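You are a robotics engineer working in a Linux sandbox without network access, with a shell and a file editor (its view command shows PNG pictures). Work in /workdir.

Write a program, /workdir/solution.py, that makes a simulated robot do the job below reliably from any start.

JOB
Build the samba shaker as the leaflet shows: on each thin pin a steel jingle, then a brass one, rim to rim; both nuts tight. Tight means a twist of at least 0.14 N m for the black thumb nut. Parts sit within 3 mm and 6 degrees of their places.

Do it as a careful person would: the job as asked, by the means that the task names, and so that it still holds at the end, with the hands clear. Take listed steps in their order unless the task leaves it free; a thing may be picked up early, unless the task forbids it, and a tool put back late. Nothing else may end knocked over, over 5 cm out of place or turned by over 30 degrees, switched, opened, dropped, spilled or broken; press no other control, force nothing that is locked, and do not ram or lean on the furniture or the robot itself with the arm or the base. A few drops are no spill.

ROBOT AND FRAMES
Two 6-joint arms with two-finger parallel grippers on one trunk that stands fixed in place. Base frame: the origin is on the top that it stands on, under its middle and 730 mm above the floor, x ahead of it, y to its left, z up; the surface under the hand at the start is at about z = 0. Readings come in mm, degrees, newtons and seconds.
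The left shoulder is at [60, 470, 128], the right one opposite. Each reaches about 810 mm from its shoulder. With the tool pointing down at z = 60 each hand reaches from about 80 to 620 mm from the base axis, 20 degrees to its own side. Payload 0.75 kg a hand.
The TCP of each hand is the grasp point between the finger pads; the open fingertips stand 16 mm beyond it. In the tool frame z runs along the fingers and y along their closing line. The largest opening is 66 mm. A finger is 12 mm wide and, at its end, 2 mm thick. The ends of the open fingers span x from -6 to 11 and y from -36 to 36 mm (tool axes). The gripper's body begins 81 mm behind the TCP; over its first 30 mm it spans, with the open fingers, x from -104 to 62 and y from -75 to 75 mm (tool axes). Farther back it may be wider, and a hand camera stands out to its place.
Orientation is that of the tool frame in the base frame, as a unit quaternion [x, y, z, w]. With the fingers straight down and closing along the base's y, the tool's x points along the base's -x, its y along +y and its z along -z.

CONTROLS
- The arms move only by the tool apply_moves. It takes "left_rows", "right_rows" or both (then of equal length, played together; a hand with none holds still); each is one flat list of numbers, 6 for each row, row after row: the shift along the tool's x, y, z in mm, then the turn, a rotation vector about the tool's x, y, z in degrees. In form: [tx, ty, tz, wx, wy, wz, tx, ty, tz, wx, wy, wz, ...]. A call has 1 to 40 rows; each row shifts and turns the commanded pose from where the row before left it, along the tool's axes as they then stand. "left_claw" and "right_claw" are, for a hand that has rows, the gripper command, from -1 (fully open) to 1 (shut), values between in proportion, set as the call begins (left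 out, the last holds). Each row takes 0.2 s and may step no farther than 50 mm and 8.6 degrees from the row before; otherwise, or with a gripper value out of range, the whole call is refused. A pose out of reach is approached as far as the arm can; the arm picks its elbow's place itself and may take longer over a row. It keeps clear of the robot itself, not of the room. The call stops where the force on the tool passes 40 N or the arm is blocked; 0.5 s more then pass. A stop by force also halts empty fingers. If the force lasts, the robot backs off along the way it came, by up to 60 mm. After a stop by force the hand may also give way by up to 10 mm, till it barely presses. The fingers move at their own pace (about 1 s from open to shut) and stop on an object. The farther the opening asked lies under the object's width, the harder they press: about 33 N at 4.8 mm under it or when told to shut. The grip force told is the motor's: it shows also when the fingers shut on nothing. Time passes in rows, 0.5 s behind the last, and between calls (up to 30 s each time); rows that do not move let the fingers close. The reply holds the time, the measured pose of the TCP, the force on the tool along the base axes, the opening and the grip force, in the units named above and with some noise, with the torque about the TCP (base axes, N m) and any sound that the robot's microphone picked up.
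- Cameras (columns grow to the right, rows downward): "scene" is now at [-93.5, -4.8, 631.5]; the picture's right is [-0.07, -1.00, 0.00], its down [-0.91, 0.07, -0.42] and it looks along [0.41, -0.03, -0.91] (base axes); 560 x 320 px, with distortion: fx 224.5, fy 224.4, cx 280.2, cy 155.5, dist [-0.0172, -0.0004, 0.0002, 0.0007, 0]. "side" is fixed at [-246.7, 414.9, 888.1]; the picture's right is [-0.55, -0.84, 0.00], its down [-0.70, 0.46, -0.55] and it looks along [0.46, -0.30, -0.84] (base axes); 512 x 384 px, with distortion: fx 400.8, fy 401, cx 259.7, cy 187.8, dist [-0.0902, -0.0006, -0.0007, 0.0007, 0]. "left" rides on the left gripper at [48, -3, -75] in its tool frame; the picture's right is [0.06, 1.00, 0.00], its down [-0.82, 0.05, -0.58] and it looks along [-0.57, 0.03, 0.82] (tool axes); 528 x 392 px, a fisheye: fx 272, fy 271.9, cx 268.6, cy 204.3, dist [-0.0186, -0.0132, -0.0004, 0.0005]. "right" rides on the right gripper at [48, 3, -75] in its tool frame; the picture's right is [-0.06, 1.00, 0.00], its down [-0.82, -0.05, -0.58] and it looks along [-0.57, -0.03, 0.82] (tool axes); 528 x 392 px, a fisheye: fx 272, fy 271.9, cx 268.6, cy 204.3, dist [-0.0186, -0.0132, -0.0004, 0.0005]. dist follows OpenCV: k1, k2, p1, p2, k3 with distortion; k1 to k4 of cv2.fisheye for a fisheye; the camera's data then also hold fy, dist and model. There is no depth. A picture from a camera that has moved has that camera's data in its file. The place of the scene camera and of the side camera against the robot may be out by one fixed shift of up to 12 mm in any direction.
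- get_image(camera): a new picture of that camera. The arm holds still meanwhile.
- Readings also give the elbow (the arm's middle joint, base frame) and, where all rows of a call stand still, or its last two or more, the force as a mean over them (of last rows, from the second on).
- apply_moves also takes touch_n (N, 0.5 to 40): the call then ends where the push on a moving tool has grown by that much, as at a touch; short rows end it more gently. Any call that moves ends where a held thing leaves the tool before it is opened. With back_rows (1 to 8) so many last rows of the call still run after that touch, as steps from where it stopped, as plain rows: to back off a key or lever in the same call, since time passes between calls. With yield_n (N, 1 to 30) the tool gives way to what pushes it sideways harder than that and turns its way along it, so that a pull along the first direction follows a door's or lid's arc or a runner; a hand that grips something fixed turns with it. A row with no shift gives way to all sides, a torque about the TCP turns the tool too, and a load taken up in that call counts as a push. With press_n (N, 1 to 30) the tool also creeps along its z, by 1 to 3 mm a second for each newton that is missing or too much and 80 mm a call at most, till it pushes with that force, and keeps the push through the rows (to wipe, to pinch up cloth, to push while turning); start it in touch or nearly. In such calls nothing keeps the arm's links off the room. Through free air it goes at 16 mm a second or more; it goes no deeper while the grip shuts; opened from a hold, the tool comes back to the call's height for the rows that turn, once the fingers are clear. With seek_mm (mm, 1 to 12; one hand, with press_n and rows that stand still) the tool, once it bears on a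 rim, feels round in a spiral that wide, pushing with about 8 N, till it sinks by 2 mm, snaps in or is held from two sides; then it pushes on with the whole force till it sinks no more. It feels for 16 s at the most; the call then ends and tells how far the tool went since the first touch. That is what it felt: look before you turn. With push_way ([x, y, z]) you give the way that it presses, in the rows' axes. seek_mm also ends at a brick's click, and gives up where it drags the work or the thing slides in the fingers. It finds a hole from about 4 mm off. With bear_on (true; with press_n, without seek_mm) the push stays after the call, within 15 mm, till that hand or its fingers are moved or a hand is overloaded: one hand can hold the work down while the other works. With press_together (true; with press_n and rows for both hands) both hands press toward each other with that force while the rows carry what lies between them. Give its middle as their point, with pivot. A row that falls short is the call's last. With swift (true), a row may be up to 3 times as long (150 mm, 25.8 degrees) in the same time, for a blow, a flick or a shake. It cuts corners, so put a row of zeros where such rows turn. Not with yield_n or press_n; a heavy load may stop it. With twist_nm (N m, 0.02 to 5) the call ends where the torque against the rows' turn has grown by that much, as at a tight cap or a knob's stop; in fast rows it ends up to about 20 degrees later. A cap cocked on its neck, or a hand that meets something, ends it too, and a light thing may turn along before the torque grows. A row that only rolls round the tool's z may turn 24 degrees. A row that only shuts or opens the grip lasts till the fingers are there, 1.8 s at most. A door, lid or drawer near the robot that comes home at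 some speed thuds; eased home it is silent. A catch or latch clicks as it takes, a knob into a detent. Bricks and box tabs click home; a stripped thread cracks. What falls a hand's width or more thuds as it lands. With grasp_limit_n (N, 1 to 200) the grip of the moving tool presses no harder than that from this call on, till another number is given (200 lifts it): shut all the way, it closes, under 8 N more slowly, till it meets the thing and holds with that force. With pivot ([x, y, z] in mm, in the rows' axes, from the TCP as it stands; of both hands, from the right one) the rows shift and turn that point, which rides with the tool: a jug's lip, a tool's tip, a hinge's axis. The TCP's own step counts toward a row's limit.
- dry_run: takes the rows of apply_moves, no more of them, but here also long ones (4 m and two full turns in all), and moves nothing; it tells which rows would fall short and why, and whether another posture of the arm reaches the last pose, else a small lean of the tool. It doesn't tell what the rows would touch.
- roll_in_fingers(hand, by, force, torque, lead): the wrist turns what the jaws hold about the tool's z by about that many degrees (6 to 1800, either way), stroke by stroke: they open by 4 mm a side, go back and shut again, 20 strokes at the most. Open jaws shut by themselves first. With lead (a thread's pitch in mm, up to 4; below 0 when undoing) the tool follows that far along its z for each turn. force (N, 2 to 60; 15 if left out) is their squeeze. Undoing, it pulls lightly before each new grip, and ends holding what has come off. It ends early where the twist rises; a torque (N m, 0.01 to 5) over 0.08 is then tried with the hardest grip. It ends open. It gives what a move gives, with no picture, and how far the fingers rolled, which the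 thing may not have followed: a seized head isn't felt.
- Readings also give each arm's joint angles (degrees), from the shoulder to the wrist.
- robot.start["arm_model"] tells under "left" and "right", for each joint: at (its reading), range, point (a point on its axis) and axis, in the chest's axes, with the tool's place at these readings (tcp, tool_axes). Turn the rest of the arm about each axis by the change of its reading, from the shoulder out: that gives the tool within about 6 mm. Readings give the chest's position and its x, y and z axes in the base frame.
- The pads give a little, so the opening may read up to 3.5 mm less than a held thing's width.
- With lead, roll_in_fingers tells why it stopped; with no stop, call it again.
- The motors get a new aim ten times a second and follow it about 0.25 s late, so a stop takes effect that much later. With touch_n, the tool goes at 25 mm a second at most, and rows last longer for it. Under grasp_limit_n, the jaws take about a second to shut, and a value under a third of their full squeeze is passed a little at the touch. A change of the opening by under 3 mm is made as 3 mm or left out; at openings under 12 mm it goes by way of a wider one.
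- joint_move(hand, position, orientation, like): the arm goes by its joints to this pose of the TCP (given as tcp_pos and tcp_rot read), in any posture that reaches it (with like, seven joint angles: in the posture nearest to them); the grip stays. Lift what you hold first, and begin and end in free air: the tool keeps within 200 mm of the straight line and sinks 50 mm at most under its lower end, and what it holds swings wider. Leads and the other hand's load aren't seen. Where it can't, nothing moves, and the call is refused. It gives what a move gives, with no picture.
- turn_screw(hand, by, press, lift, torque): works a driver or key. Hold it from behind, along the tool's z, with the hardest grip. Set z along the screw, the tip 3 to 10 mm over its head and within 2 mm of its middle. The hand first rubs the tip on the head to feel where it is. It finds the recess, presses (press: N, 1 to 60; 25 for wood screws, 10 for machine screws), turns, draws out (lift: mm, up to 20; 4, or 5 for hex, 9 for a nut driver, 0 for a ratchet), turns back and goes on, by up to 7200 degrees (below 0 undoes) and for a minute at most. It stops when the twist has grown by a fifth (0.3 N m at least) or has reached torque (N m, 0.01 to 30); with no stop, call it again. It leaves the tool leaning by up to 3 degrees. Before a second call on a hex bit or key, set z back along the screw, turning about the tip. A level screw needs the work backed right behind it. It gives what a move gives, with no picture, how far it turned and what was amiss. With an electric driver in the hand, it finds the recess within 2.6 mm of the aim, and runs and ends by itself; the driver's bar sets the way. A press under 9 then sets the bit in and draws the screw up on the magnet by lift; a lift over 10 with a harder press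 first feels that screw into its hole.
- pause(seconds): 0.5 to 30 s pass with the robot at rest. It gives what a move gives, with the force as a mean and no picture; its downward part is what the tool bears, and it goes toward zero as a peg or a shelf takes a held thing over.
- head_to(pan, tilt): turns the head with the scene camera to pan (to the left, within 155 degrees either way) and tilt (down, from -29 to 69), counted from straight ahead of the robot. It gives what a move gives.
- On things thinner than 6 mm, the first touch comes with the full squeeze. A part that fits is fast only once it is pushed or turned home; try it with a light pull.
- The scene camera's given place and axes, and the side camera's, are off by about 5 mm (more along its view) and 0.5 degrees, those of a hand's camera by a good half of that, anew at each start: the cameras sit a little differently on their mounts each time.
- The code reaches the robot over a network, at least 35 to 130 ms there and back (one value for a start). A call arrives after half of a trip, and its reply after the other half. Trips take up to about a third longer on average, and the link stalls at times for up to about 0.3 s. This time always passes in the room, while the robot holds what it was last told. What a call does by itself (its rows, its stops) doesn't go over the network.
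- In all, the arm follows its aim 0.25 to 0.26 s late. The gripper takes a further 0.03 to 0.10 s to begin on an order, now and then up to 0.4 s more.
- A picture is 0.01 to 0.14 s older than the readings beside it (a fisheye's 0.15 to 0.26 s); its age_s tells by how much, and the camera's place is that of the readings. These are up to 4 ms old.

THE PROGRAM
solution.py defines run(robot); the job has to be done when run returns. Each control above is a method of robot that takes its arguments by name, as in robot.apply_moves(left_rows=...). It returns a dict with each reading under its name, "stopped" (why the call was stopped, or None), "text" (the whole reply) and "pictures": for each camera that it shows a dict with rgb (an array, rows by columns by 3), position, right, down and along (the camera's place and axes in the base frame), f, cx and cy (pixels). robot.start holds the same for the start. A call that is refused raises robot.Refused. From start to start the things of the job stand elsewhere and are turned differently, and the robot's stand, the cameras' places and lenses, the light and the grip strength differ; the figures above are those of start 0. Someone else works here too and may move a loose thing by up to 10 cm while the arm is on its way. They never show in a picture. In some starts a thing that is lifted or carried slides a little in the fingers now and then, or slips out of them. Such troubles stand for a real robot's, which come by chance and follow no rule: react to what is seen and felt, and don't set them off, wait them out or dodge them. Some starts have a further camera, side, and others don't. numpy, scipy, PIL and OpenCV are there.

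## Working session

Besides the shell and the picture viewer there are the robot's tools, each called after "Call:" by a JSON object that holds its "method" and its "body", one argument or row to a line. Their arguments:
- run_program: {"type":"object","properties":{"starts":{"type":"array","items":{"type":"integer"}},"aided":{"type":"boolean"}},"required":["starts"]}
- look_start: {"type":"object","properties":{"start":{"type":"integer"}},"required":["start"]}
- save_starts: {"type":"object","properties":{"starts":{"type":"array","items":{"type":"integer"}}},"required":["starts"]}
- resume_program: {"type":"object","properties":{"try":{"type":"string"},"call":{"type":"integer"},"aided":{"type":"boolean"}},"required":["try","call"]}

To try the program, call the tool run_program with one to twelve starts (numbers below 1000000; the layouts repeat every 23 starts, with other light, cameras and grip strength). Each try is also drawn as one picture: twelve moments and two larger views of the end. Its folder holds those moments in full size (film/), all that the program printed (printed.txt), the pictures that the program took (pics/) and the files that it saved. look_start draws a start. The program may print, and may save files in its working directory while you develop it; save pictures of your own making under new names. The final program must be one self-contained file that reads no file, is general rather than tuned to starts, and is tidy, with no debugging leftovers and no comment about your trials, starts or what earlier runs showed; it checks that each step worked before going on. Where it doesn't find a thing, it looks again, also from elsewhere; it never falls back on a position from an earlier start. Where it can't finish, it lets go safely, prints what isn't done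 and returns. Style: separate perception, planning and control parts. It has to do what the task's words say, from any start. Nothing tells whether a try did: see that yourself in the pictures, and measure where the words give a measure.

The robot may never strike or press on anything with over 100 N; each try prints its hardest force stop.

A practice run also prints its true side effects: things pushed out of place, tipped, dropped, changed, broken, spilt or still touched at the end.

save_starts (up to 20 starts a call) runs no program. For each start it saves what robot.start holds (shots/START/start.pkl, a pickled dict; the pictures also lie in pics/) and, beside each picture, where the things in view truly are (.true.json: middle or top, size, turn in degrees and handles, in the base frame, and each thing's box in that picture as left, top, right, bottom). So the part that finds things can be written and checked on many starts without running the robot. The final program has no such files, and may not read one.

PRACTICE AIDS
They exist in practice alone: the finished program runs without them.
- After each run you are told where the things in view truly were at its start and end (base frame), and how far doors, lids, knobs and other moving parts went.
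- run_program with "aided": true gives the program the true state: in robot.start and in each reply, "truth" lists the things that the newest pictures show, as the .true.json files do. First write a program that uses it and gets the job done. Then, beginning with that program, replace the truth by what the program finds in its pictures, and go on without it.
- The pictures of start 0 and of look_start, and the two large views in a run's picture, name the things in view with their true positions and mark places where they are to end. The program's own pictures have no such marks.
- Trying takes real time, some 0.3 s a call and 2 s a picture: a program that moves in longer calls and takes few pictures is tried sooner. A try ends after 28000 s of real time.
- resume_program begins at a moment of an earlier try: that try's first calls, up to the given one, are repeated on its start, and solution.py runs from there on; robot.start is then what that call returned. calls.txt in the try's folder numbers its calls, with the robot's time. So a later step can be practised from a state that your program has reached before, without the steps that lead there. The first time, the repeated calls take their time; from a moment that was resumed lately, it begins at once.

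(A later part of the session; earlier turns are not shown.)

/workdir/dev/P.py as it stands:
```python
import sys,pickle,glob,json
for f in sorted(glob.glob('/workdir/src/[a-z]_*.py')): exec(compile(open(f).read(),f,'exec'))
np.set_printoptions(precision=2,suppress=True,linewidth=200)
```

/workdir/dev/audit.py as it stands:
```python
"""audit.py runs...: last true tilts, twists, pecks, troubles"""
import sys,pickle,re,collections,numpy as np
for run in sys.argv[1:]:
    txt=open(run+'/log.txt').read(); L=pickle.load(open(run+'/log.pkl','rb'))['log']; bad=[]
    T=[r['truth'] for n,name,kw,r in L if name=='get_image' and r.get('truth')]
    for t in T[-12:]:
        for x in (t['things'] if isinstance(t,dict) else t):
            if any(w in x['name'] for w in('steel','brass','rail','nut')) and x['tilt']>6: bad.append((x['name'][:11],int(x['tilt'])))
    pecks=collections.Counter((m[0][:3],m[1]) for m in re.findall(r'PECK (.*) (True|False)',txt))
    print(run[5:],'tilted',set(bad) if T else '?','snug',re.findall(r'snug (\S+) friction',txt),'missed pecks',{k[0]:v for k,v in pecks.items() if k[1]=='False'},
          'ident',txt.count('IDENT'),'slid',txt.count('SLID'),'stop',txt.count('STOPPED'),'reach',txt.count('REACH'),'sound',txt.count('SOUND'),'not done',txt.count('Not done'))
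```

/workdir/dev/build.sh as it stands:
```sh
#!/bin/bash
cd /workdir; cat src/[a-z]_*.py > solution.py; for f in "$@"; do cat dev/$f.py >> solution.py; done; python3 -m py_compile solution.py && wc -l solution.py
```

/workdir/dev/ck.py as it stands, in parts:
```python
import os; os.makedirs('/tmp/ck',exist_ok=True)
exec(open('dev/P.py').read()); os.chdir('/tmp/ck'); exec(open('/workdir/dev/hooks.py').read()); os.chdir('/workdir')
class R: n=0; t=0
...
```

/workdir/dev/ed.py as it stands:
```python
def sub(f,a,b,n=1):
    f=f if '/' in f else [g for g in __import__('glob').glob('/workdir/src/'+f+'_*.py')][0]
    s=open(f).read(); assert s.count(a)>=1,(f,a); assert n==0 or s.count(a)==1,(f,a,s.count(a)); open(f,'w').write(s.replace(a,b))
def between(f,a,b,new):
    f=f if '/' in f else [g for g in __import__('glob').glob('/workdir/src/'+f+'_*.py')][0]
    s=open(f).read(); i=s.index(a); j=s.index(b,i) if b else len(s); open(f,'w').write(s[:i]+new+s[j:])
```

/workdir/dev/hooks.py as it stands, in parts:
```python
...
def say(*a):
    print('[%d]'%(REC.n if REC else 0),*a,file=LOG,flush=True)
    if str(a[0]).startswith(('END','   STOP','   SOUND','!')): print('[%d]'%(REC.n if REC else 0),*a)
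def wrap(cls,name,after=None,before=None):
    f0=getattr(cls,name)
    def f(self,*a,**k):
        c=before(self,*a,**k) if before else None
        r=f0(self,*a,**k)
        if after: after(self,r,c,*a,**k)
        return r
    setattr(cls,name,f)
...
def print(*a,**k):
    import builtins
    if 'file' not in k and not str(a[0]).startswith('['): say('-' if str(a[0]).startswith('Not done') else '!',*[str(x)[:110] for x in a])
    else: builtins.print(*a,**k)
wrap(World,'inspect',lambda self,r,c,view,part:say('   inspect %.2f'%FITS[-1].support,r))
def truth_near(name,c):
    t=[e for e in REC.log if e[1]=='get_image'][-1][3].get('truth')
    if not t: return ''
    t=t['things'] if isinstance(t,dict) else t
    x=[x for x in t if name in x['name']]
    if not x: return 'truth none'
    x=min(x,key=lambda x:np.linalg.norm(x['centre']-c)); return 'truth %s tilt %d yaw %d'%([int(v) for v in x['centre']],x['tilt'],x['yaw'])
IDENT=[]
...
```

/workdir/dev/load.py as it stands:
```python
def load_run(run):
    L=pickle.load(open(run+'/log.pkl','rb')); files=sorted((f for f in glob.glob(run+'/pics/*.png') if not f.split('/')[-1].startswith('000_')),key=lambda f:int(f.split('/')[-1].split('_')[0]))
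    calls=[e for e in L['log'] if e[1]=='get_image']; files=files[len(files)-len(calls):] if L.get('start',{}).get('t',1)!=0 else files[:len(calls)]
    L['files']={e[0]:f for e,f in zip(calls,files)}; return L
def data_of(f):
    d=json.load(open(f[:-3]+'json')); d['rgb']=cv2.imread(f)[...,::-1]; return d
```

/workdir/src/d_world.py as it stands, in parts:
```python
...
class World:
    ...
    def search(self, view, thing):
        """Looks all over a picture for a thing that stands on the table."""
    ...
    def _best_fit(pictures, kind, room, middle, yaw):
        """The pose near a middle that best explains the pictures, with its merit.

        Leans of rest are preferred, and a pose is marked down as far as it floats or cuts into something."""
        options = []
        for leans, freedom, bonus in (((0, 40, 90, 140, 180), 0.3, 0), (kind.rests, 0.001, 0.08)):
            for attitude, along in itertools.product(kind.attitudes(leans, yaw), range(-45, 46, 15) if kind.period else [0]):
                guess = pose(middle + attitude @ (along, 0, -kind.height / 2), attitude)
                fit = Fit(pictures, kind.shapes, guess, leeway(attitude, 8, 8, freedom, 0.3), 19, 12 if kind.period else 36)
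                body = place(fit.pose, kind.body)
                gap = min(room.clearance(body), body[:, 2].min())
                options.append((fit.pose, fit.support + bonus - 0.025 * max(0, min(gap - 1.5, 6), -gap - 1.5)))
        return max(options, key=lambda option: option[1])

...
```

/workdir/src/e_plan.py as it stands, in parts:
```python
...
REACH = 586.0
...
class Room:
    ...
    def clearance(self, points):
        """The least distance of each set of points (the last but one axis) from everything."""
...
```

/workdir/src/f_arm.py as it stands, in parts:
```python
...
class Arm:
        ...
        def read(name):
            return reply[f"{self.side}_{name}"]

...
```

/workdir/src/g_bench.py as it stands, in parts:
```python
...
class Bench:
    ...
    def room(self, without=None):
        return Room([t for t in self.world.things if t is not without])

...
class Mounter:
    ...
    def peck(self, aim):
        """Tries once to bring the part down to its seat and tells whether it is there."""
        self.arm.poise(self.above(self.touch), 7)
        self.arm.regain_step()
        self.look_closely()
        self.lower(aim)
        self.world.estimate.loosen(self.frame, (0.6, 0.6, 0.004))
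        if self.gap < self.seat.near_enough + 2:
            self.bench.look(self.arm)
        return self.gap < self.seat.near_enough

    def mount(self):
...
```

```bash
cd /workdir && python3 - <<'E'
exec(open('dev/ed.py').read())
sub('d','''        Leans of rest are preferred, and a pose is marked down as far as it floats or cuts into something."""''','''        A pose is marked down as far as it floats or cuts into something. Leans of rest are preferred,
        and any other lean needs something besides the table to prop it."""''')
sub('d','''                gap = min(room.clearance(body), body[:, 2].min())
                options.append((fit.pose, fit.support + bonus - 0.025 * max(0, min(gap - 1.5, 6), -gap - 1.5)))
''','''                beside = room.clearance(body)
                gap = min(beside, body[:, 2].min())
                floating = min(gap if bonus else beside, 7.5)
                options.append((fit.pose, fit.support + bonus - 0.025 * max(0, floating - 1.5, -gap - 1.5)))
''')
E
export OMP_NUM_THREADS=1; (python3 dev/ident.py '*' runs/024_start{10,12,3} runs/026_start{0,3} runs/025_* > /tmp/b.txt) & python3 dev/ident.py '*' runs/024_start{0,8,9} runs/026_start{10,12,8,9} > /tmp/c.txt; wait; python3 - <<'E'
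import re
n=0
for l in open('/tmp/b.txt').readlines()+open('/tmp/c.txt').readlines():
    m=re.search(r'(\w+) +(True|False) +(\[.*\])? *lean (\d+)/(\w+)',l)
    if not m: print('??',l); continue
    n+=1; a,t=int(m[4]),m[5]
    if t=='None':
        if m[2]=='True': print('NOTRUTH',l.strip())
        continue
    t=int(t); d=abs(a-t)
    if m[1]=='space': d=min(d,abs(180-a-t))
    if m[2]=='False' or d>6: print(l.strip())
print(n)
E
```

```text
NOTRUTH t12 240 steel True  lean 180/None | 0.79/0.79@180 0.50/0.50@156 0.49/0.49@5 1s
NOTRUTH t12 855 thumb True  lean 180/None | 1.00/1.00@0 0.98/0.98@180 0.92/0.92@24 2s
rt3 197 steel False  lean 0/22 | 0.32/0.32@26 0.19/0.19@58 0.18/0.18@161 1s
rt3 580 brass True [ 18.  40. -17.] lean 180/28 | 0.85/0.85@179 0.58/0.58@126 0.47/0.47@1 1s
NOTRUTH rt3 1033 space True  lean 0/None | 1.00/1.00@0 1.00/1.00@180 0.28/0.28@90 1s
rt0 303 brass False  lean 0/0 | 0.40/0.40@49 0.35/0.35@103 0.23/0.23@109 1s
NOTRUTH rt0 682 space True  lean 0/None | 1.00/1.00@0 1.00/1.00@180 0.28/0.28@89 1s
NOTRUTH rt0 795 space True  lean 0/None | 0.64/0.64@1 0.64/0.64@179 0.28/0.28@90 1s
rt3 238 steel True [-20. -41.  -8.] lean 0/21 | 0.72/0.72@0 0.43/0.43@180 0.24/0.24@126 1s
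NOTRUTH rt3 1295 thumb True  lean 180/None | 0.82/0.82@19 0.76/0.76@175 0.66/0.66@27 2s
NOTRUTH rt9 330 steel True  lean 180/None | 0.82/0.82@179 0.50/0.50@139 0.45/0.45@3 1s
rt9 544 brass True [-47.   6. -15.] lean 0/41 | 0.73/0.73@0 0.44/0.44@149 0.39/0.39@169 1s
NOTRUTH t10 261 brass True  lean 180/None | 0.94/0.94@178 0.57/0.57@1 0.46/0.46@140 1s
t12 403 brass False  lean 17/0 | 0.34/0.34@14 0.20/0.20@80 0.19/0.19@95 1s
t12 513 brass False  lean 0/0 | 0.42/0.42@90 0.36/0.36@170 0.35/0.35@4 1s
NOTRUTH t12 916 space True  lean 0/None | 1.00/1.00@0 1.00/1.00@180 0.40/0.40@150 1s
NOTRUTH rt8 599 space True  lean 0/None | 1.00/1.00@0 1.00/1.00@180 0.30/0.30@144 1s
rt8 769 space False  lean 0/0 |  0s
rt9 330 steel False  lean 10/81 | 0.42/0.42@107 0.36/0.36@76 0.25/0.25@94 1s
rt9 421 steel False  lean 0/0 | 0.36/0.36@76 0.31/0.31@106 0.29/0.29@46 1s
227
```

```bash
cd /workdir && grep -h "PECK.*True" runs/02[5-7]_*/log.txt | awk '{k=$3; v=$NF; if(!(k in lo)||v<lo[k])lo[k]=v; if(!(k in hi)||v>hi[k])hi[k]=v; n[k]++} END{for(k in n)print k,n[k],lo[k],hi[k]}'; grep "PECK.*True gap -" runs/02[5-7]_*/log.txt | awk '$NF<-1.4' | cut -c1-90; grep -h "PECK thumb.*False" runs/02[5-7]_*/log.txt | awk '{print $NF}' | sort -n | tr '\n' ' '
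```

```text
spacer 80 -0.4 4.5
rail 26 -0.9 1.1
thumb 52 -7.8 1.2
steel 110 -1.1 5.0
brass 108 -0.3 6.1
runs/025_start15/log.txt:[732]    PECK thumb nut True gap -7.8
runs/025_start17/log.txt:[514]    PECK thumb nut True gap -1.5
runs/025_start18/log.txt:[499]    PECK thumb nut True gap -6.6
runs/025_start19/log.txt:[473]    PECK thumb nut True gap -1.9
runs/026_start0/log.txt:[1178]    PECK thumb nut True gap -2.2
runs/026_start10/log.txt:[1145]    PECK thumb nut True gap -1.6
runs/026_start12/log.txt:[1190]    PECK thumb nut True gap -1.6
runs/026_start3/log.txt:[1399]    PECK thumb nut True gap -2.2
runs/027_start104/log.txt:[475]    PECK thumb nut True gap -5.2
runs/027_start107/log.txt:[633]    PECK thumb nut True gap -1.6
runs/027_start109/log.txt:[662]    PECK thumb nut True gap -1.6
runs/027_start110/log.txt:[514]    PECK thumb nut True gap -7.6
2.1 2.1 3.2 3.5 3.9 4.1 4.1 4.2 4.3 4.5 4.5 4.5 4.6 4.6 4.6 4.7 4.8 4.8 4.8 4.9 4.9 4.9 5.0 5.0 5.1 5.1 5.2 5.2 5.3 5.3 5.4 5.5 5.5 5.5 5.6 5.7 5.9 6.0 6.0 6.0 7.7 7.7 7.7 7.7 7.8 
```

```bash
cd /workdir && python3 - <<'E'
exec(open('dev/ed.py').read())
sub('g','        return self.gap < self.seat.near_enough\n','        return -4 < self.gap < self.seat.near_enough\n')
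sub('dev/hooks.py','def truth_near(name,c):',"wrap(Mounter,'sits_well',lambda self,r,c,part:r or say('NOTSEATED',self.seat))\nwrap(NutDriver,'tighten',lambda self,r,c:r or say('NOTTIGHT',self.seat))\ndef truth_near(name,c):")
E
cat > dev/ev.sh <<'E'
#!/bin/bash
# unusual events of runs
for r in "$@"; do echo "== $r $(python3 /workdir/dev/audit.py $r | sed -E 's/.*snug (.*) ident.*/\1/')"; grep "Trying\|Giving\|SLID\|askew\|NOTSE\|NOTTI\|IDENT.*False\|IDENT.*lean [1-9]\|REACH\|SOUND\|left the tool\|Not done" $r/log.txt | grep -v "Trying again: stopped in row" | sed -E 's/ +/ /g; s/apply_moves stopped in row . //' | cut -c1-110; done
E
chmod +x dev/ev.sh; dev/build.sh hooks
```

```text
2339 solution.py
```

Call:
{"method": "run_program", "body": {
  "starts": [112,113,114,115,116,117,118,119,120,121,122,127]
}}

```text
start 112: the program ran to its end; ended at 1084 s after 724 calls; force stops 0; side effects: none; picture: runs/028_start112/film.png
truly, at the start (base frame, mm): green shaker frame middle [215.0, 0.0, 32.0], turned -90.0 degrees; steel jingle middle [298.0, 289.0, 28.0], turned -91.0 degrees; steel jingle middle [376.0, 288.0, 28.0], turned -91.0 degrees; steel jingle middle [297.0, 211.0, 28.0], turned -91.0 degrees; steel jingle middle [375.0, 210.0, 28.0], turned -91.0 degrees; brass jingle middle [303.0, -284.0, 23.0], turned -69.0 degrees; brass jingle middle [376.0, -256.0, 23.0], turned -69.0 degrees; brass jingle middle [331.0, -357.0, 23.0], turned -69.0 degrees; brass jingle middle [404.0, -329.0, 23.0], turned -69.0 degrees; red spacer middle [143.0, 202.0, 15.0], turned 84.0 degrees; red spacer middle [124.0, -80.0, 15.0], turned 52.0 degrees; red spacer middle [11.0, -231.0, 15.0], turned -61.0 degrees; yellow top rail middle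 [353.0, -27.0, 5.0], turned -85.0 degrees; black thumb nut middle [142.0, -279.0, 10.0], turned -70.0 degrees; black thumb nut middle [109.0, -16.0, 10.0], turned -64.0 degrees; jingle peg board middle [336.0, 249.0, 16.0], turned -91.0 degrees
truly, at the end (base frame, mm): green shaker frame middle [212.0, 4.0, 32.0], turned -91.0 degrees; steel jingle middle [211.0, -92.0, 16.0], turned -151.0 degrees; steel jingle middle [211.0, -37.0, 16.0], turned -151.0 degrees; steel jingle middle [212.0, 44.0, 16.0], turned -136.0 degrees; steel jingle middle [214.0, 98.0, 16.0], turned -136.0 degrees; brass jingle middle [211.0, -37.0, 23.0], turned -19.0 degrees; brass jingle middle [214.0, 100.0, 23.0], turned -16.0 degrees; brass jingle middle [211.0, -90.0, 23.0], turned 7.0 degrees; brass jingle middle [213.0, 45.0, 23.0], turned -1.0 degrees; red spacer middle [214.0, 139.0, 27.0], turned 82.0 degrees; red spacer middle [209.0, -132.0, 27.0], turned 51.0 degrees; red spacer middle [212.0, 4.0, 27.0], turned -90.0 degrees; yellow top rail middle [213.0, 5.0, 46.0], turned -91.0 degrees; black thumb nut middle [210.0, -131.0, 61.0], turned -95.0 degrees; black thumb nut middle [214.0, 139.0, 61.0], turned -99.0 degrees; tube rattle middle [585.0, 600.0, 70.0], turned -90.0 degrees
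[416] ! Trying again: the rail is not where it was
[724] END robot t 1084 real 2012 cpu 71

start 113: the program ran to its end; ended at 1185 s after 802 calls; force stops 0; side effects: none; picture: runs/028_start113/film.png
truly, at the start (base frame, mm): green shaker frame middle [299.0, -59.0, 32.0], turned -91.0 degrees; steel jingle middle [386.0, 254.0, 28.0], turned -90.0 degrees; steel jingle middle [464.0, 254.0, 28.0], turned -90.0 degrees; steel jingle middle [386.0, 176.0, 28.0], turned -90.0 degrees; steel jingle middle [464.0, 176.0, 28.0], turned -90.0 degrees; brass jingle middle [383.0, -322.0, 23.0], turned -81.0 degrees; brass jingle middle [460.0, -309.0, 23.0], turned -81.0 degrees; brass jingle middle [395.0, -399.0, 23.0], turned -81.0 degrees; brass jingle middle [472.0, -386.0, 23.0], turned -81.0 degrees; red spacer middle [547.0, 311.0, 15.0], turned 38.0 degrees; red spacer middle [233.0, 105.0, 15.0], turned -169.0 degrees; red spacer middle [154.0, -339.0, 15.0], turned 69.0 degrees; yellow top rail middle [459.0, -41.0, 5.0], turned -75.0 degrees; black thumb nut middle [196.0, -15.0, 10.0], turned -165.0 degrees; black thumb nut middle [14.0, -287.0, 10.0], turned 137.0 degrees; jingle peg board middle [425.0, 215.0, 16.0], turned -90.0 degrees
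truly, at the end (base frame, mm): green shaker frame middle [295.0, -58.0, 32.0], turned -92.0 degrees; steel jingle middle [290.0, -152.0, 16.0], turned -124.0 degrees; steel jingle middle [297.0, -18.0, 16.0], turned -152.0 degrees; steel jingle middle [292.0, -98.0, 16.0], turned -137.0 degrees; steel jingle middle [298.0, 38.0, 16.0], turned -153.0 degrees; brass jingle middle [292.0, -153.0, 23.0], turned -79.0 degrees; brass jingle middle [299.0, 38.0, 23.0], turned -19.0 degrees; brass jingle middle [293.0, -98.0, 23.0], turned -48.0 degrees; brass jingle middle [297.0, -17.0, 23.0], turned -46.0 degrees; red spacer middle [301.0, 78.0, 27.0], turned -6.0 degrees; red spacer middle [289.0, -192.0, 27.0], turned -175.0 degrees; red spacer middle [295.0, -58.0, 27.0], turned 83.0 degrees; yellow top rail middle [295.0, -57.0, 46.0], turned -93.0 degrees; black thumb nut middle [301.0, 77.0, 61.0], turned -79.0 degrees; black thumb nut middle [289.0, -192.0, 61.0], turned 142.0 degrees; jingle peg board middle [424.0, -355.0, 16.0], turned -81.0 degrees
[802] END robot t 1184 real 2207 cpu 103

start 114: the program ran to its end; ended at 1235 s after 860 calls; force stops 0; side effects: none; picture: runs/028_start114/film.png
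truly, at the start (base frame, mm): green shaker frame middle [315.0, -100.0, 32.0], turned -90.0 degrees; steel jingle middle [393.0, 241.0, 28.0], turned -98.0 degrees; steel jingle middle [470.0, 230.0, 28.0], turned -98.0 degrees; steel jingle middle [382.0, 164.0, 28.0], turned -98.0 degrees; steel jingle middle [459.0, 153.0, 28.0], turned -98.0 degrees; brass jingle middle [411.0, -337.0, 23.0], turned -101.0 degrees; brass jingle middle [487.0, -352.0, 23.0], turned -101.0 degrees; brass jingle middle [396.0, -413.0, 23.0], turned -101.0 degrees; brass jingle middle [472.0, -428.0, 23.0], turned -101.0 degrees; red spacer middle [217.0, -223.0, 15.0], turned -42.0 degrees; red spacer middle [397.0, 61.0, 15.0], turned -35.0 degrees; red spacer middle [195.0, -278.0, 15.0], turned -165.0 degrees; yellow top rail middle [451.0, -124.0, 5.0], turned -80.0 degrees; black thumb nut middle [195.0, -149.0, 10.0], turned -62.0 degrees; black thumb nut middle [349.0, -518.0, 10.0], turned 144.0 degrees; jingle peg board middle [426.0, 197.0, 16.0], turned -98.0 degrees
truly, at the end (base frame, mm): green shaker frame middle [310.0, -103.0, 32.0], turned -91.0 degrees; steel jingle middle [309.0, -198.0, 16.0], turned -125.0 degrees; steel jingle middle [312.0, -7.0, 16.0], turned -166.0 degrees; steel jingle middle [310.0, -143.0, 16.0], turned -120.0 degrees; steel jingle middle [311.0, -62.0, 16.0], turned -151.0 degrees; brass jingle middle [309.0, -143.0, 23.0], turned -75.0 degrees; brass jingle middle [311.0, -7.0, 23.0], turned -76.0 degrees; brass jingle middle [309.0, -198.0, 23.0], turned -62.0 degrees; brass jingle middle [310.0, -62.0, 23.0], turned -61.0 degrees; red spacer middle [307.0, -238.0, 27.0], turned -32.0 degrees; red spacer middle [313.0,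 33.0, 27.0], turned -64.0 degrees; red spacer middle [310.0, -103.0, 27.0], turned -152.0 degrees; yellow top rail middle [310.0, -102.0, 46.0], turned -91.0 degrees; black thumb nut middle [313.0, 32.0, 61.0], turned -131.0 degrees; black thumb nut middle [307.0, -238.0, 61.0], turned -166.0 degrees; jingle peg board middle [438.0, -383.0, 16.0], turned -101.0 degrees
[860] END robot t 1235 real 2193 cpu 127

start 115: the program ran to its end; ended at 1076 s after 685 calls; force stops 0; side effects: none; picture: runs/028_start115/film.png
truly, at the start (base frame, mm): green shaker frame middle [161.0, 28.0, 32.0], turned -89.0 degrees; steel jingle middle [250.0, 341.0, 28.0], turned -82.0 degrees; steel jingle middle [328.0, 352.0, 28.0], turned -82.0 degrees; steel jingle middle [262.0, 264.0, 28.0], turned -82.0 degrees; steel jingle middle [339.0, 275.0, 28.0], turned -82.0 degrees; brass jingle middle [232.0, -213.0, 23.0], turned -89.0 degrees; brass jingle middle [310.0, -211.0, 23.0], turned -89.0 degrees; brass jingle middle [234.0, -291.0, 23.0], turned -89.0 degrees; brass jingle middle [312.0, -289.0, 23.0], turned -89.0 degrees; red spacer middle [97.0, 279.0, 15.0], turned -53.0 degrees; red spacer middle [340.0, 80.0, 15.0], turned 118.0 degrees; red spacer middle [294.0, -365.0, 15.0], turned 46.0 degrees; yellow top rail middle [286.0, 45.0, 5.0], turned -86.0 degrees; black thumb nut middle [163.0, -361.0, 10.0], turned -109.0 degrees; black thumb nut middle [70.0, 40.0, 10.0], turned -79.0 degrees; shaker leaflet middle [495.0, -55.0, 133.0], turned -92.0 degrees
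truly, at the end (base frame, mm): green shaker frame middle [155.0, 27.0, 32.0], turned -90.0 degrees; steel jingle middle [155.0, -68.0, 16.0], turned -135.0 degrees; steel jingle middle [156.0, -13.0, 16.0], turned -151.0 degrees; steel jingle middle [155.0, 67.0, 16.0], turned -120.0 degrees; steel jingle middle [156.0, 122.0, 16.0], turned -135.0 degrees; brass jingle middle [155.0, -13.0, 23.0], turned -60.0 degrees; brass jingle middle [155.0, 123.0, 23.0], turned -45.0 degrees; brass jingle middle [155.0, -67.0, 23.0], turned -45.0 degrees; brass jingle middle [154.0, 68.0, 23.0], turned -30.0 degrees; red spacer middle [156.0, 27.0, 27.0], turned -51.0 degrees; red spacer middle [155.0, 162.0, 27.0], turned 103.0 degrees; red spacer middle [156.0, -108.0, 27.0], turned 96.0 degrees; yellow top rail middle [155.0, 27.0, 46.0], turned -90.0 degrees; black thumb nut middle [155.0, -108.0, 61.0], turned -148.0 degrees; black thumb nut middle [155.0, 162.0, 61.0], turned 34.0 degrees; tube rattle middle [535.0, 600.0, 70.0], turned -90.0 degrees
[551] ! Trying again: the left arm has fallen short of its aim
[685] END robot t 1076 real 1967 cpu 72

start 116: the program ran to its end; ended at 1065 s after 750 calls; force stops 0; side effects: none; picture: runs/028_start116/film.png
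truly, at the start (base frame, mm): green shaker frame middle [309.0, -30.0, 32.0], turned -90.0 degrees; steel jingle middle [413.0, 197.0, 28.0], turned -84.0 degrees; steel jingle middle [491.0, 205.0, 28.0], turned -84.0 degrees; steel jingle middle [421.0, 120.0, 28.0], turned -84.0 degrees; steel jingle middle [499.0, 128.0, 28.0], turned -84.0 degrees; brass jingle middle [375.0, -342.0, 23.0], turned -91.0 degrees; brass jingle middle [453.0, -343.0, 23.0], turned -91.0 degrees; brass jingle middle [374.0, -420.0, 23.0], turned -91.0 degrees; brass jingle middle [452.0, -421.0, 23.0], turned -91.0 degrees; red spacer middle [124.0, 122.0, 15.0], turned 178.0 degrees; red spacer middle [224.0, -107.0, 15.0], turned -128.0 degrees; red spacer middle [222.0, -505.0, 15.0], turned -86.0 degrees; yellow top rail middle [444.0, -102.0, 5.0], turned -67.0 degrees; black thumb nut middle [358.0, -558.0, 10.0], turned -104.0 degrees; black thumb nut middle [297.0, -354.0, 10.0], turned -16.0 degrees; jingle peg board middle [456.0, 163.0, 16.0], turned -84.0 degrees
truly, at the end (base frame, mm): green shaker frame middle [309.0, -29.0, 32.0], turned -91.0 degrees; steel jingle middle [306.0, -124.0, 16.0], turned -120.0 degrees; steel jingle middle [310.0, 12.0, 16.0], turned -135.0 degrees; steel jingle middle [308.0, -69.0, 16.0], turned -136.0 degrees; steel jingle middle [310.0, 67.0, 16.0], turned -136.0 degrees; brass jingle middle [309.0, -68.0, 23.0], turned -75.0 degrees; brass jingle middle [310.0, 12.0, 23.0], turned -61.0 degrees; brass jingle middle [308.0, -124.0, 23.0], turned -61.0 degrees; brass jingle middle [311.0, 67.0, 23.0], turned -16.0 degrees; red spacer middle [311.0, 107.0, 27.0], turned 167.0 degrees; red spacer middle [307.0, -164.0, 27.0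], turned -114.0 degrees; red spacer middle [308.0, -29.0, 27.0], turned 6.0 degrees; yellow top rail middle [310.0, -28.0, 46.0], turned -91.0 degrees; black thumb nut middle [311.0, 106.0, 61.0], turned -71.0 degrees; black thumb nut middle [307.0, -164.0, 61.0], turned -13.0 degrees; jingle peg board middle [410.0, -383.0, 16.0], turned -91.0 degrees
[750] END robot t 1065 real 1972 cpu 67

start 117: the program ran to its end; ended at 1367 s after 880 calls; force stops 0; side effects: none; picture: runs/028_start117/film.png
truly, at the start (base frame, mm): green shaker frame middle [215.0, -50.0, 32.0], turned -90.0 degrees; steel jingle middle [304.0, 276.0, 28.0], turned -98.0 degrees; steel jingle middle [381.0, 264.0, 28.0], turned -98.0 degrees; steel jingle middle [292.0, 198.0, 28.0], turned -98.0 degrees; steel jingle middle [370.0, 187.0, 28.0], turned -98.0 degrees; brass jingle middle [294.0, -301.0, 23.0], turned -83.0 degrees; brass jingle middle [371.0, -291.0, 23.0], turned -83.0 degrees; brass jingle middle [303.0, -378.0, 23.0], turned -83.0 degrees; brass jingle middle [381.0, -369.0, 23.0], turned -83.0 degrees; red spacer middle [108.0, 335.0, 15.0], turned 36.0 degrees; red spacer middle [110.0, -78.0, 15.0], turned 13.0 degrees; red spacer middle [168.0, -124.0, 15.0], turned -23.0 degrees; yellow top rail middle [352.0, -46.0, 5.0], turned -75.0 degrees; black thumb nut middle [222.0, -466.0, 10.0], turned -110.0 degrees; black thumb nut middle [120.0, -38.0, 10.0], turned -8.0 degrees; shaker leaflet middle [548.0, -67.0, 133.0], turned -94.0 degrees
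truly, at the end (base frame, mm): green shaker frame middle [215.0, -46.0, 32.0], turned -91.0 degrees; steel jingle middle [213.0, -142.0, 16.0], turned -130.0 degrees; steel jingle middle [216.0, -6.0, 16.0], turned -150.0 degrees; steel jingle middle [215.0, -85.0, 16.0], turned -139.0 degrees; steel jingle middle [217.0, 48.0, 16.0], turned -151.0 degrees; brass jingle middle [214.0, -86.0, 23.0], turned -30.0 degrees; brass jingle middle [217.0, 50.0, 23.0], turned -30.0 degrees; brass jingle middle [213.0, -141.0, 23.0], turned -63.0 degrees; brass jingle middle [216.0, -7.0, 23.0], turned -16.0 degrees; red spacer middle [216.0, 89.0, 27.0], turned 37.0 degrees; red spacer middle [215.0, -46.0, 27.0], turned 6.0 degrees; red spacer middle [213.0, -182.0, 27.0], turned -74.0 degrees; yellow top rail middle [216.0, -45.0, 46.0], turned -91.0 degrees; black thumb nut middle [213.0, -181.0, 61.0], turned -57.0 degrees; black thumb nut middle [216.0, 89.0, 61.0], turned -20.0 degrees; jingle peg board middle [336.0, -335.0, 16.0], turned -83.0 degrees
[118] ! Trying again: stopped in row 10 (left hand): the held thing left the tool; the commanded pose is now the measu
[179] ! Trying again: the steel jingle is not where it was
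[518] ! Trying again: the left arm has fallen short of its aim
[530] ! Trying again: the left arm has fallen short of its aim
[542] ! Trying again: the left arm has fallen short of its aim
[880] END robot t 1367 real 2207 cpu 106

start 118: the program ran to its end; ended at 1233 s after 847 calls; force stops 0; side effects: none; picture: runs/028_start118/film.png
truly, at the start (base frame, mm): green shaker frame middle [265.0, 0.0, 32.0], turned -90.0 degrees; steel jingle middle [354.0, 312.0, 28.0], turned -99.0 degrees; steel jingle middle [431.0, 299.0, 28.0], turned -99.0 degrees; steel jingle middle [342.0, 235.0, 28.0], turned -99.0 degrees; steel jingle middle [419.0, 222.0, 28.0], turned -99.0 degrees; brass jingle middle [328.0, -175.0, 23.0], turned -88.0 degrees; brass jingle middle [406.0, -173.0, 23.0], turned -88.0 degrees; brass jingle middle [331.0, -253.0, 23.0], turned -88.0 degrees; brass jingle middle [409.0, -250.0, 23.0], turned -88.0 degrees; red spacer middle [386.0, 115.0, 15.0], turned -44.0 degrees; red spacer middle [250.0, 322.0, 15.0], turned -93.0 degrees; red spacer middle [560.0, -232.0, 15.0], turned 54.0 degrees; yellow top rail middle [131.0, -57.0, 5.0], turned 99.0 degrees; black thumb nut middle [186.0, -297.0, 10.0], turned 80.0 degrees; black thumb nut middle [423.0, -331.0, 10.0], turned -39.0 degrees; jingle peg board middle [386.0, 267.0, 16.0], turned -99.0 degrees
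truly, at the end (base frame, mm): green shaker frame middle [264.0, 3.0, 32.0], turned -91.0 degrees; steel jingle middle [263.0, -93.0, 16.0], turned -166.0 degrees; steel jingle middle [264.0, 44.0, 16.0], turned -166.0 degrees; steel jingle middle [264.0, -37.0, 16.0], turned -152.0 degrees; steel jingle middle [265.0, 98.0, 16.0], turned -152.0 degrees; brass jingle middle [264.0, -38.0, 23.0], turned -92.0 degrees; brass jingle middle [267.0, 99.0, 23.0], turned -60.0 degrees; brass jingle middle [263.0, -92.0, 23.0], turned -75.0 degrees; brass jingle middle [265.0, 44.0, 23.0], turned -31.0 degrees; red spacer middle [265.0, 3.0, 27.0], turned -124.0 degrees; red spacer middle [263.0, -132.0, 27.0], turned 101.0 degrees; yellow top rail middle [265.0, 4.0, 46.0], turned 89.0 degrees; black thumb nut middle [262.0, -132.0, 61.0], turned 66.0 degrees; black thumb nut middle [267.0, 138.0, 61.0], turned 10.0 degrees; tube rattle middle [635.0, 600.0, 70.0], turned -90.0 degrees; jingle peg board middle [385.0, 268.0, 16.0], turned -99.0 degrees
[559] ! Trying again: the thumb nut at -135 mm along the frame doesn't go on
[847] END robot t 1233 real 2149 cpu 78

start 119: the program ran to its end; ended at 1139 s after 732 calls; force stops 0; side effects: none; picture: runs/028_start119/film.png
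truly, at the start (base frame, mm): green shaker frame middle [293.0, -42.0, 32.0], turned 93.0 degrees; steel jingle middle [401.0, 258.0, 28.0], turned -100.0 degrees; steel jingle middle [478.0, 245.0, 28.0], turned -100.0 degrees; steel jingle middle [388.0, 181.0, 28.0], turned -100.0 degrees; steel jingle middle [465.0, 168.0, 28.0], turned -100.0 degrees; brass jingle middle [424.0, -317.0, 23.0], turned -78.0 degrees; brass jingle middle [500.0, -301.0, 23.0], turned -78.0 degrees; brass jingle middle [440.0, -394.0, 23.0], turned -78.0 degrees; brass jingle middle [516.0, -377.0, 23.0], turned -78.0 degrees; red spacer middle [162.0, 197.0, 15.0], turned 122.0 degrees; red spacer middle [209.0, 94.0, 15.0], turned 107.0 degrees; red spacer middle [486.0, -182.0, 15.0], turned 71.0 degrees; yellow top rail middle [390.0, -43.0, 5.0], turned -79.0 degrees; black thumb nut middle [267.0, -365.0, 10.0], turned 34.0 degrees; black thumb nut middle [206.0, -481.0, 10.0], turned -88.0 degrees; jingle peg board middle [433.0, 213.0, 16.0], turned -100.0 degrees
truly, at the end (base frame, mm): green shaker frame middle [294.0, -40.0, 32.0], turned 94.0 degrees; steel jingle middle [297.0, -79.0, 16.0], turned -147.0 degrees; steel jingle middle [291.0, 0.0, 16.0], turned -160.0 degrees; steel jingle middle [299.0, -135.0, 16.0], turned -130.0 degrees; steel jingle middle [288.0, 55.0, 16.0], turned -146.0 degrees; brass jingle middle [297.0, -80.0, 23.0], turned -42.0 degrees; brass jingle middle [289.0, 54.0, 23.0], turned -40.0 degrees; brass jingle middle [300.0, -136.0, 23.0], turned -40.0 degrees; brass jingle middle [291.0, 1.0, 23.0], turned -23.0 degrees; red spacer middle [294.0, -40.0, 27.0], turned 132.0 degrees; red spacer middle [285.0, 94.0, 27.0], turned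 113.0 degrees; red spacer middle [302.0, -175.0, 27.0], turned 103.0 degrees; yellow top rail middle [294.0, -40.0, 47.0], turned -87.0 degrees; black thumb nut middle [302.0, -175.0, 61.0], turned 49.0 degrees; black thumb nut middle [206.0, -481.0, 10.0], turned -88.0 degrees; jingle peg board middle [465.0, -349.0, 16.0], turned -78.0 degrees
[610] ! Trying again: the right arm has fallen short of its aim
[619] ! Trying again: the right arm has fallen short of its aim
[628] ! Trying again: the right arm has fallen short of its aim
[637] ! Trying again: the right arm has fallen short of its aim
[646] ! Trying again: the right arm has fallen short of its aim
[655] ! Trying again: the right arm has fallen short of its aim
[664] ! Trying again: the right arm has fallen short of its aim
[673] ! Trying again: the right arm has fallen short of its aim
[682] ! Trying again: the right arm has fallen short of its aim
[691] ! Trying again: the right arm has fallen short of its aim
[700] ! Trying again: the right arm has fallen short of its aim
[709] ! Trying again: the right arm has fallen short of its aim
[718] ! Trying again: the right arm has fallen short of its aim
[727] ! Trying again: the right arm has fallen short of its aim
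[727] ! Giving up: the thumb nut at +135 mm along the frame could not be fitted
[732] END robot t 1139 real 1539 cpu 108

start 120: the program ran to its end; ended at 1260 s after 827 calls; force stops 0; side effects: none; picture: runs/028_start120/film.png
truly, at the start (base frame, mm): green shaker frame middle [313.0, -126.0, 32.0], turned -90.0 degrees; steel jingle middle [402.0, 194.0, 28.0], turned -93.0 degrees; steel jingle middle [480.0, 189.0, 28.0], turned -93.0 degrees; steel jingle middle [397.0, 116.0, 28.0], turned -93.0 degrees; steel jingle middle [475.0, 112.0, 28.0], turned -93.0 degrees; brass jingle middle [408.0, -317.0, 23.0], turned -89.0 degrees; brass jingle middle [486.0, -316.0, 23.0], turned -89.0 degrees; brass jingle middle [409.0, -395.0, 23.0], turned -89.0 degrees; brass jingle middle [487.0, -394.0, 23.0], turned -89.0 degrees; red spacer middle [222.0, 10.0, 15.0], turned -148.0 degrees; red spacer middle [562.0, 192.0, 15.0], turned -153.0 degrees; red spacer middle [271.0, -403.0, 15.0], turned -105.0 degrees; yellow top rail middle [422.0, -104.0, 5.0], turned -81.0 degrees; black thumb nut middle [111.0, -282.0, 10.0], turned 56.0 degrees; black thumb nut middle [135.0, -334.0, 10.0], turned 107.0 degrees; jingle peg board middle [448.0, -355.0, 16.0], turned -89.0 degrees
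truly, at the end (base frame, mm): green shaker frame middle [305.0, -123.0, 32.0], turned -90.0 degrees; steel jingle middle [304.0, -218.0, 16.0], turned -129.0 degrees; steel jingle middle [304.0, -83.0, 16.0], turned -156.0 degrees; steel jingle middle [305.0, -164.0, 16.0], turned -105.0 degrees; steel jingle middle [306.0, -29.0, 16.0], turned -143.0 degrees; brass jingle middle [305.0, -163.0, 23.0], turned -76.0 degrees; brass jingle middle [306.0, -84.0, 23.0], turned -97.0 degrees; brass jingle middle [304.0, -218.0, 23.0], turned -61.0 degrees; brass jingle middle [305.0, -27.0, 23.0], turned -45.0 degrees; red spacer middle [304.0, -259.0, 27.0], turned -147.0 degrees; red spacer middle [305.0, 11.0, 27.0], turned 163.0 degrees; red spacer middle [304.0, -123.0, 27.0], turned -41.0 degrees; yellow top rail middle [305.0, -123.0, 46.0], turned -90.0 degrees; black thumb nut middle [305.0, 12.0, 61.0], turned 28.0 degrees; black thumb nut middle [304.0, -258.0, 61.0], turned 81.0 degrees; jingle peg board middle [444.0, -358.0, 16.0], turned -89.0 degrees
[516] ! Trying again: the rail has slipped out
[827] END robot t 1260 real 2150 cpu 129

start 121: the program ran to its end; ended at 1071 s after 765 calls; force stops 0; side effects: none; picture: runs/028_start121/film.png
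truly, at the start (base frame, mm): green shaker frame middle [265.0, -157.0, 32.0], turned -91.0 degrees; steel jingle middle [300.0, 204.0, 28.0], turned -90.0 degrees; steel jingle middle [378.0, 205.0, 28.0], turned -90.0 degrees; steel jingle middle [300.0, 126.0, 28.0], turned -90.0 degrees; steel jingle middle [378.0, 127.0, 28.0], turned -90.0 degrees; brass jingle middle [340.0, -322.0, 23.0], turned -90.0 degrees; brass jingle middle [418.0, -322.0, 23.0], turned -90.0 degrees; brass jingle middle [341.0, -400.0, 23.0], turned -90.0 degrees; brass jingle middle [419.0, -400.0, 23.0], turned -90.0 degrees; red spacer middle [367.0, -109.0, 15.0], turned -74.0 degrees; red spacer middle [123.0, -127.0, 15.0], turned -77.0 degrees; red spacer middle [92.0, -175.0, 15.0], turned -139.0 degrees; yellow top rail middle [168.0, 55.0, 5.0], turned 90.0 degrees; black thumb nut middle [209.0, -179.0, 10.0], turned 107.0 degrees; black thumb nut middle [151.0, -184.0, 10.0], turned 30.0 degrees; jingle peg board middle [339.0, 165.0, 16.0], turned -90.0 degrees
truly, at the end (base frame, mm): green shaker frame middle [269.0, -162.0, 32.0], turned -91.0 degrees; steel jingle middle [267.0, -202.0, 16.0], turned -77.0 degrees; steel jingle middle [271.0, -121.0, 16.0], turned -123.0 degrees; steel jingle middle [266.0, -258.0, 16.0], turned -77.0 degrees; steel jingle middle [271.0, -67.0, 16.0], turned -137.0 degrees; brass jingle middle [268.0, -201.0, 23.0], turned -76.0 degrees; brass jingle middle [272.0, -66.0, 23.0], turned -61.0 degrees; brass jingle middle [267.0, -257.0, 23.0], turned -62.0 degrees; brass jingle middle [270.0, -121.0, 23.0], turned -63.0 degrees; red spacer middle [273.0, -26.0, 27.0], turned -38.0 degrees; red spacer middle [266.0, -297.0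, 27.0], turned -85.0 degrees; red spacer middle [269.0, -162.0, 27.0], turned -158.0 degrees; yellow top rail middle [269.0, -161.0, 46.0], turned 89.0 degrees; black thumb nut middle [273.0, -27.0, 61.0], turned 141.0 degrees; black thumb nut middle [266.0, -297.0, 61.0], turned -13.0 degrees; jingle peg board middle [377.0, -362.0, 16.0], turned -90.0 degrees
[765] END robot t 1071 real 1970 cpu 96

start 122: the program ran to its end; ended at 1202 s after 761 calls; force stops 0; side effects: none; picture: runs/028_start122/film.png
truly, at the start (base frame, mm): green shaker frame middle [252.0, -81.0, 32.0], turned -89.0 degrees; steel jingle middle [352.0, 225.0, 28.0], turned -105.0 degrees; steel jingle middle [428.0, 205.0, 28.0], turned -105.0 degrees; steel jingle middle [332.0, 150.0, 28.0], turned -105.0 degrees; steel jingle middle [408.0, 130.0, 28.0], turned -105.0 degrees; brass jingle middle [336.0, -326.0, 23.0], turned -90.0 degrees; brass jingle middle [414.0, -326.0, 23.0], turned -90.0 degrees; brass jingle middle [336.0, -404.0, 23.0], turned -90.0 degrees; brass jingle middle [414.0, -404.0, 23.0], turned -90.0 degrees; red spacer middle [139.0, 233.0, 15.0], turned -134.0 degrees; red spacer middle [118.0, -103.0, 15.0], turned -111.0 degrees; red spacer middle [269.0, -383.0, 15.0], turned 158.0 degrees; yellow top rail middle [357.0, -102.0, 5.0], turned 92.0 degrees; black thumb nut middle [200.0, -443.0, 10.0], turned -11.0 degrees; black thumb nut middle [52.0, -209.0, 10.0], turned -146.0 degrees; shaker leaflet middle [592.0, -159.0, 133.0], turned -84.0 degrees
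truly, at the end (base frame, mm): green shaker frame middle [246.0, -83.0, 32.0], turned -91.0 degrees; steel jingle middle [245.0, -177.0, 16.0], turned -121.0 degrees; steel jingle middle [246.0, 13.0, 16.0], turned -166.0 degrees; steel jingle middle [246.0, -122.0, 16.0], turned -149.0 degrees; steel jingle middle [248.0, -43.0, 16.0], turned -153.0 degrees; brass jingle middle [246.0, -123.0, 23.0], turned -80.0 degrees; brass jingle middle [247.0, 12.0, 23.0], turned -60.0 degrees; brass jingle middle [245.0, -177.0, 23.0], turned -61.0 degrees; brass jingle middle [245.0, -42.0, 24.0], turned -63.0 degrees; red spacer middle [249.0, 53.0, 27.0], turned -138.0 degrees; red spacer middle [244.0, -217.0, 27.0], turned -124.0 degrees; red spacer middle [245.0, -83.0, 27.0], turned -160.0 degrees; yellow top rail middle [246.0, -82.0, 46.0], turned 89.0 degrees; black thumb nut middle [248.0, 52.0, 61.0], turned -89.0 degrees; black thumb nut middle [244.0, -218.0, 61.0], turned -117.0 degrees; jingle peg board middle [373.0, -365.0, 16.0], turned -90.0 degrees
[456] ! Trying again: the fingers have missed the rail
[761] END robot t 1202 real 2119 cpu 105

start 127: the program ran to its end; ended at 1134 s after 724 calls; force stops 0; side effects: none; picture: runs/028_start127/film.png
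truly, at the start (base frame, mm): green shaker frame middle [315.0, 0.0, 32.0], turned -90.0 degrees; steel jingle middle [417.0, 320.0, 28.0], turned -84.0 degrees; steel jingle middle [495.0, 328.0, 28.0], turned -84.0 degrees; steel jingle middle [425.0, 243.0, 28.0], turned -84.0 degrees; steel jingle middle [503.0, 251.0, 28.0], turned -84.0 degrees; brass jingle middle [411.0, -249.0, 23.0], turned -81.0 degrees; brass jingle middle [488.0, -237.0, 23.0], turned -81.0 degrees; brass jingle middle [423.0, -326.0, 23.0], turned -81.0 degrees; brass jingle middle [500.0, -314.0, 23.0], turned -81.0 degrees; red spacer middle [173.0, 52.0, 15.0], turned -87.0 degrees; red spacer middle [268.0, 16.0, 15.0], turned 25.0 degrees; red spacer middle [201.0, -338.0, 15.0], turned -140.0 degrees; yellow top rail middle [409.0, 0.0, 5.0], turned -86.0 degrees; black thumb nut middle [392.0, -455.0, 10.0], turned -126.0 degrees; black thumb nut middle [591.0, -216.0, 10.0], turned 91.0 degrees; jingle peg board middle [455.0, -281.0, 16.0], turned -81.0 degrees
truly, at the end (base frame, mm): green shaker frame middle [313.0, -5.0, 32.0], turned -90.0 degrees; steel jingle middle [313.0, -99.0, 16.0], turned -137.0 degrees; steel jingle middle [313.0, 37.0, 16.0], turned -151.0 degrees; steel jingle middle [313.0, -46.0, 16.0], turned -136.0 degrees; steel jingle middle [313.0, 91.0, 16.0], turned -151.0 degrees; brass jingle middle [314.0, -43.0, 23.0], turned -74.0 degrees; brass jingle middle [314.0, 91.0, 23.0], turned -16.0 degrees; brass jingle middle [312.0, -99.0, 23.0], turned -63.0 degrees; brass jingle middle [314.0, 36.0, 23.0], turned -44.0 degrees; red spacer middle [313.0, -139.0, 27.0], turned -83.0 degrees; red spacer middle [314.0, 131.0, 27.0], turned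 -37.0 degrees; red spacer middle [313.0, -5.0, 27.0], turned -88.0 degrees; yellow top rail middle [314.0, -5.0, 46.0], turned -90.0 degrees; black thumb nut middle [313.0, -140.0, 61.0], turned -90.0 degrees; black thumb nut middle [314.0, 130.0, 61.0], turned 128.0 degrees; jingle peg board middle [451.0, -284.0, 16.0], turned -81.0 degrees
[272] ! Trying again: the frame is not where it was
[307] ! Trying again: the spacer is not where it was
[442] ! Trying again: the frame is not where it was
[447] ! Trying again: the frame is not where it was
[456] ! Trying again: the rail has slipped out
[724] END robot t 1134 real 1976 cpu 74
```

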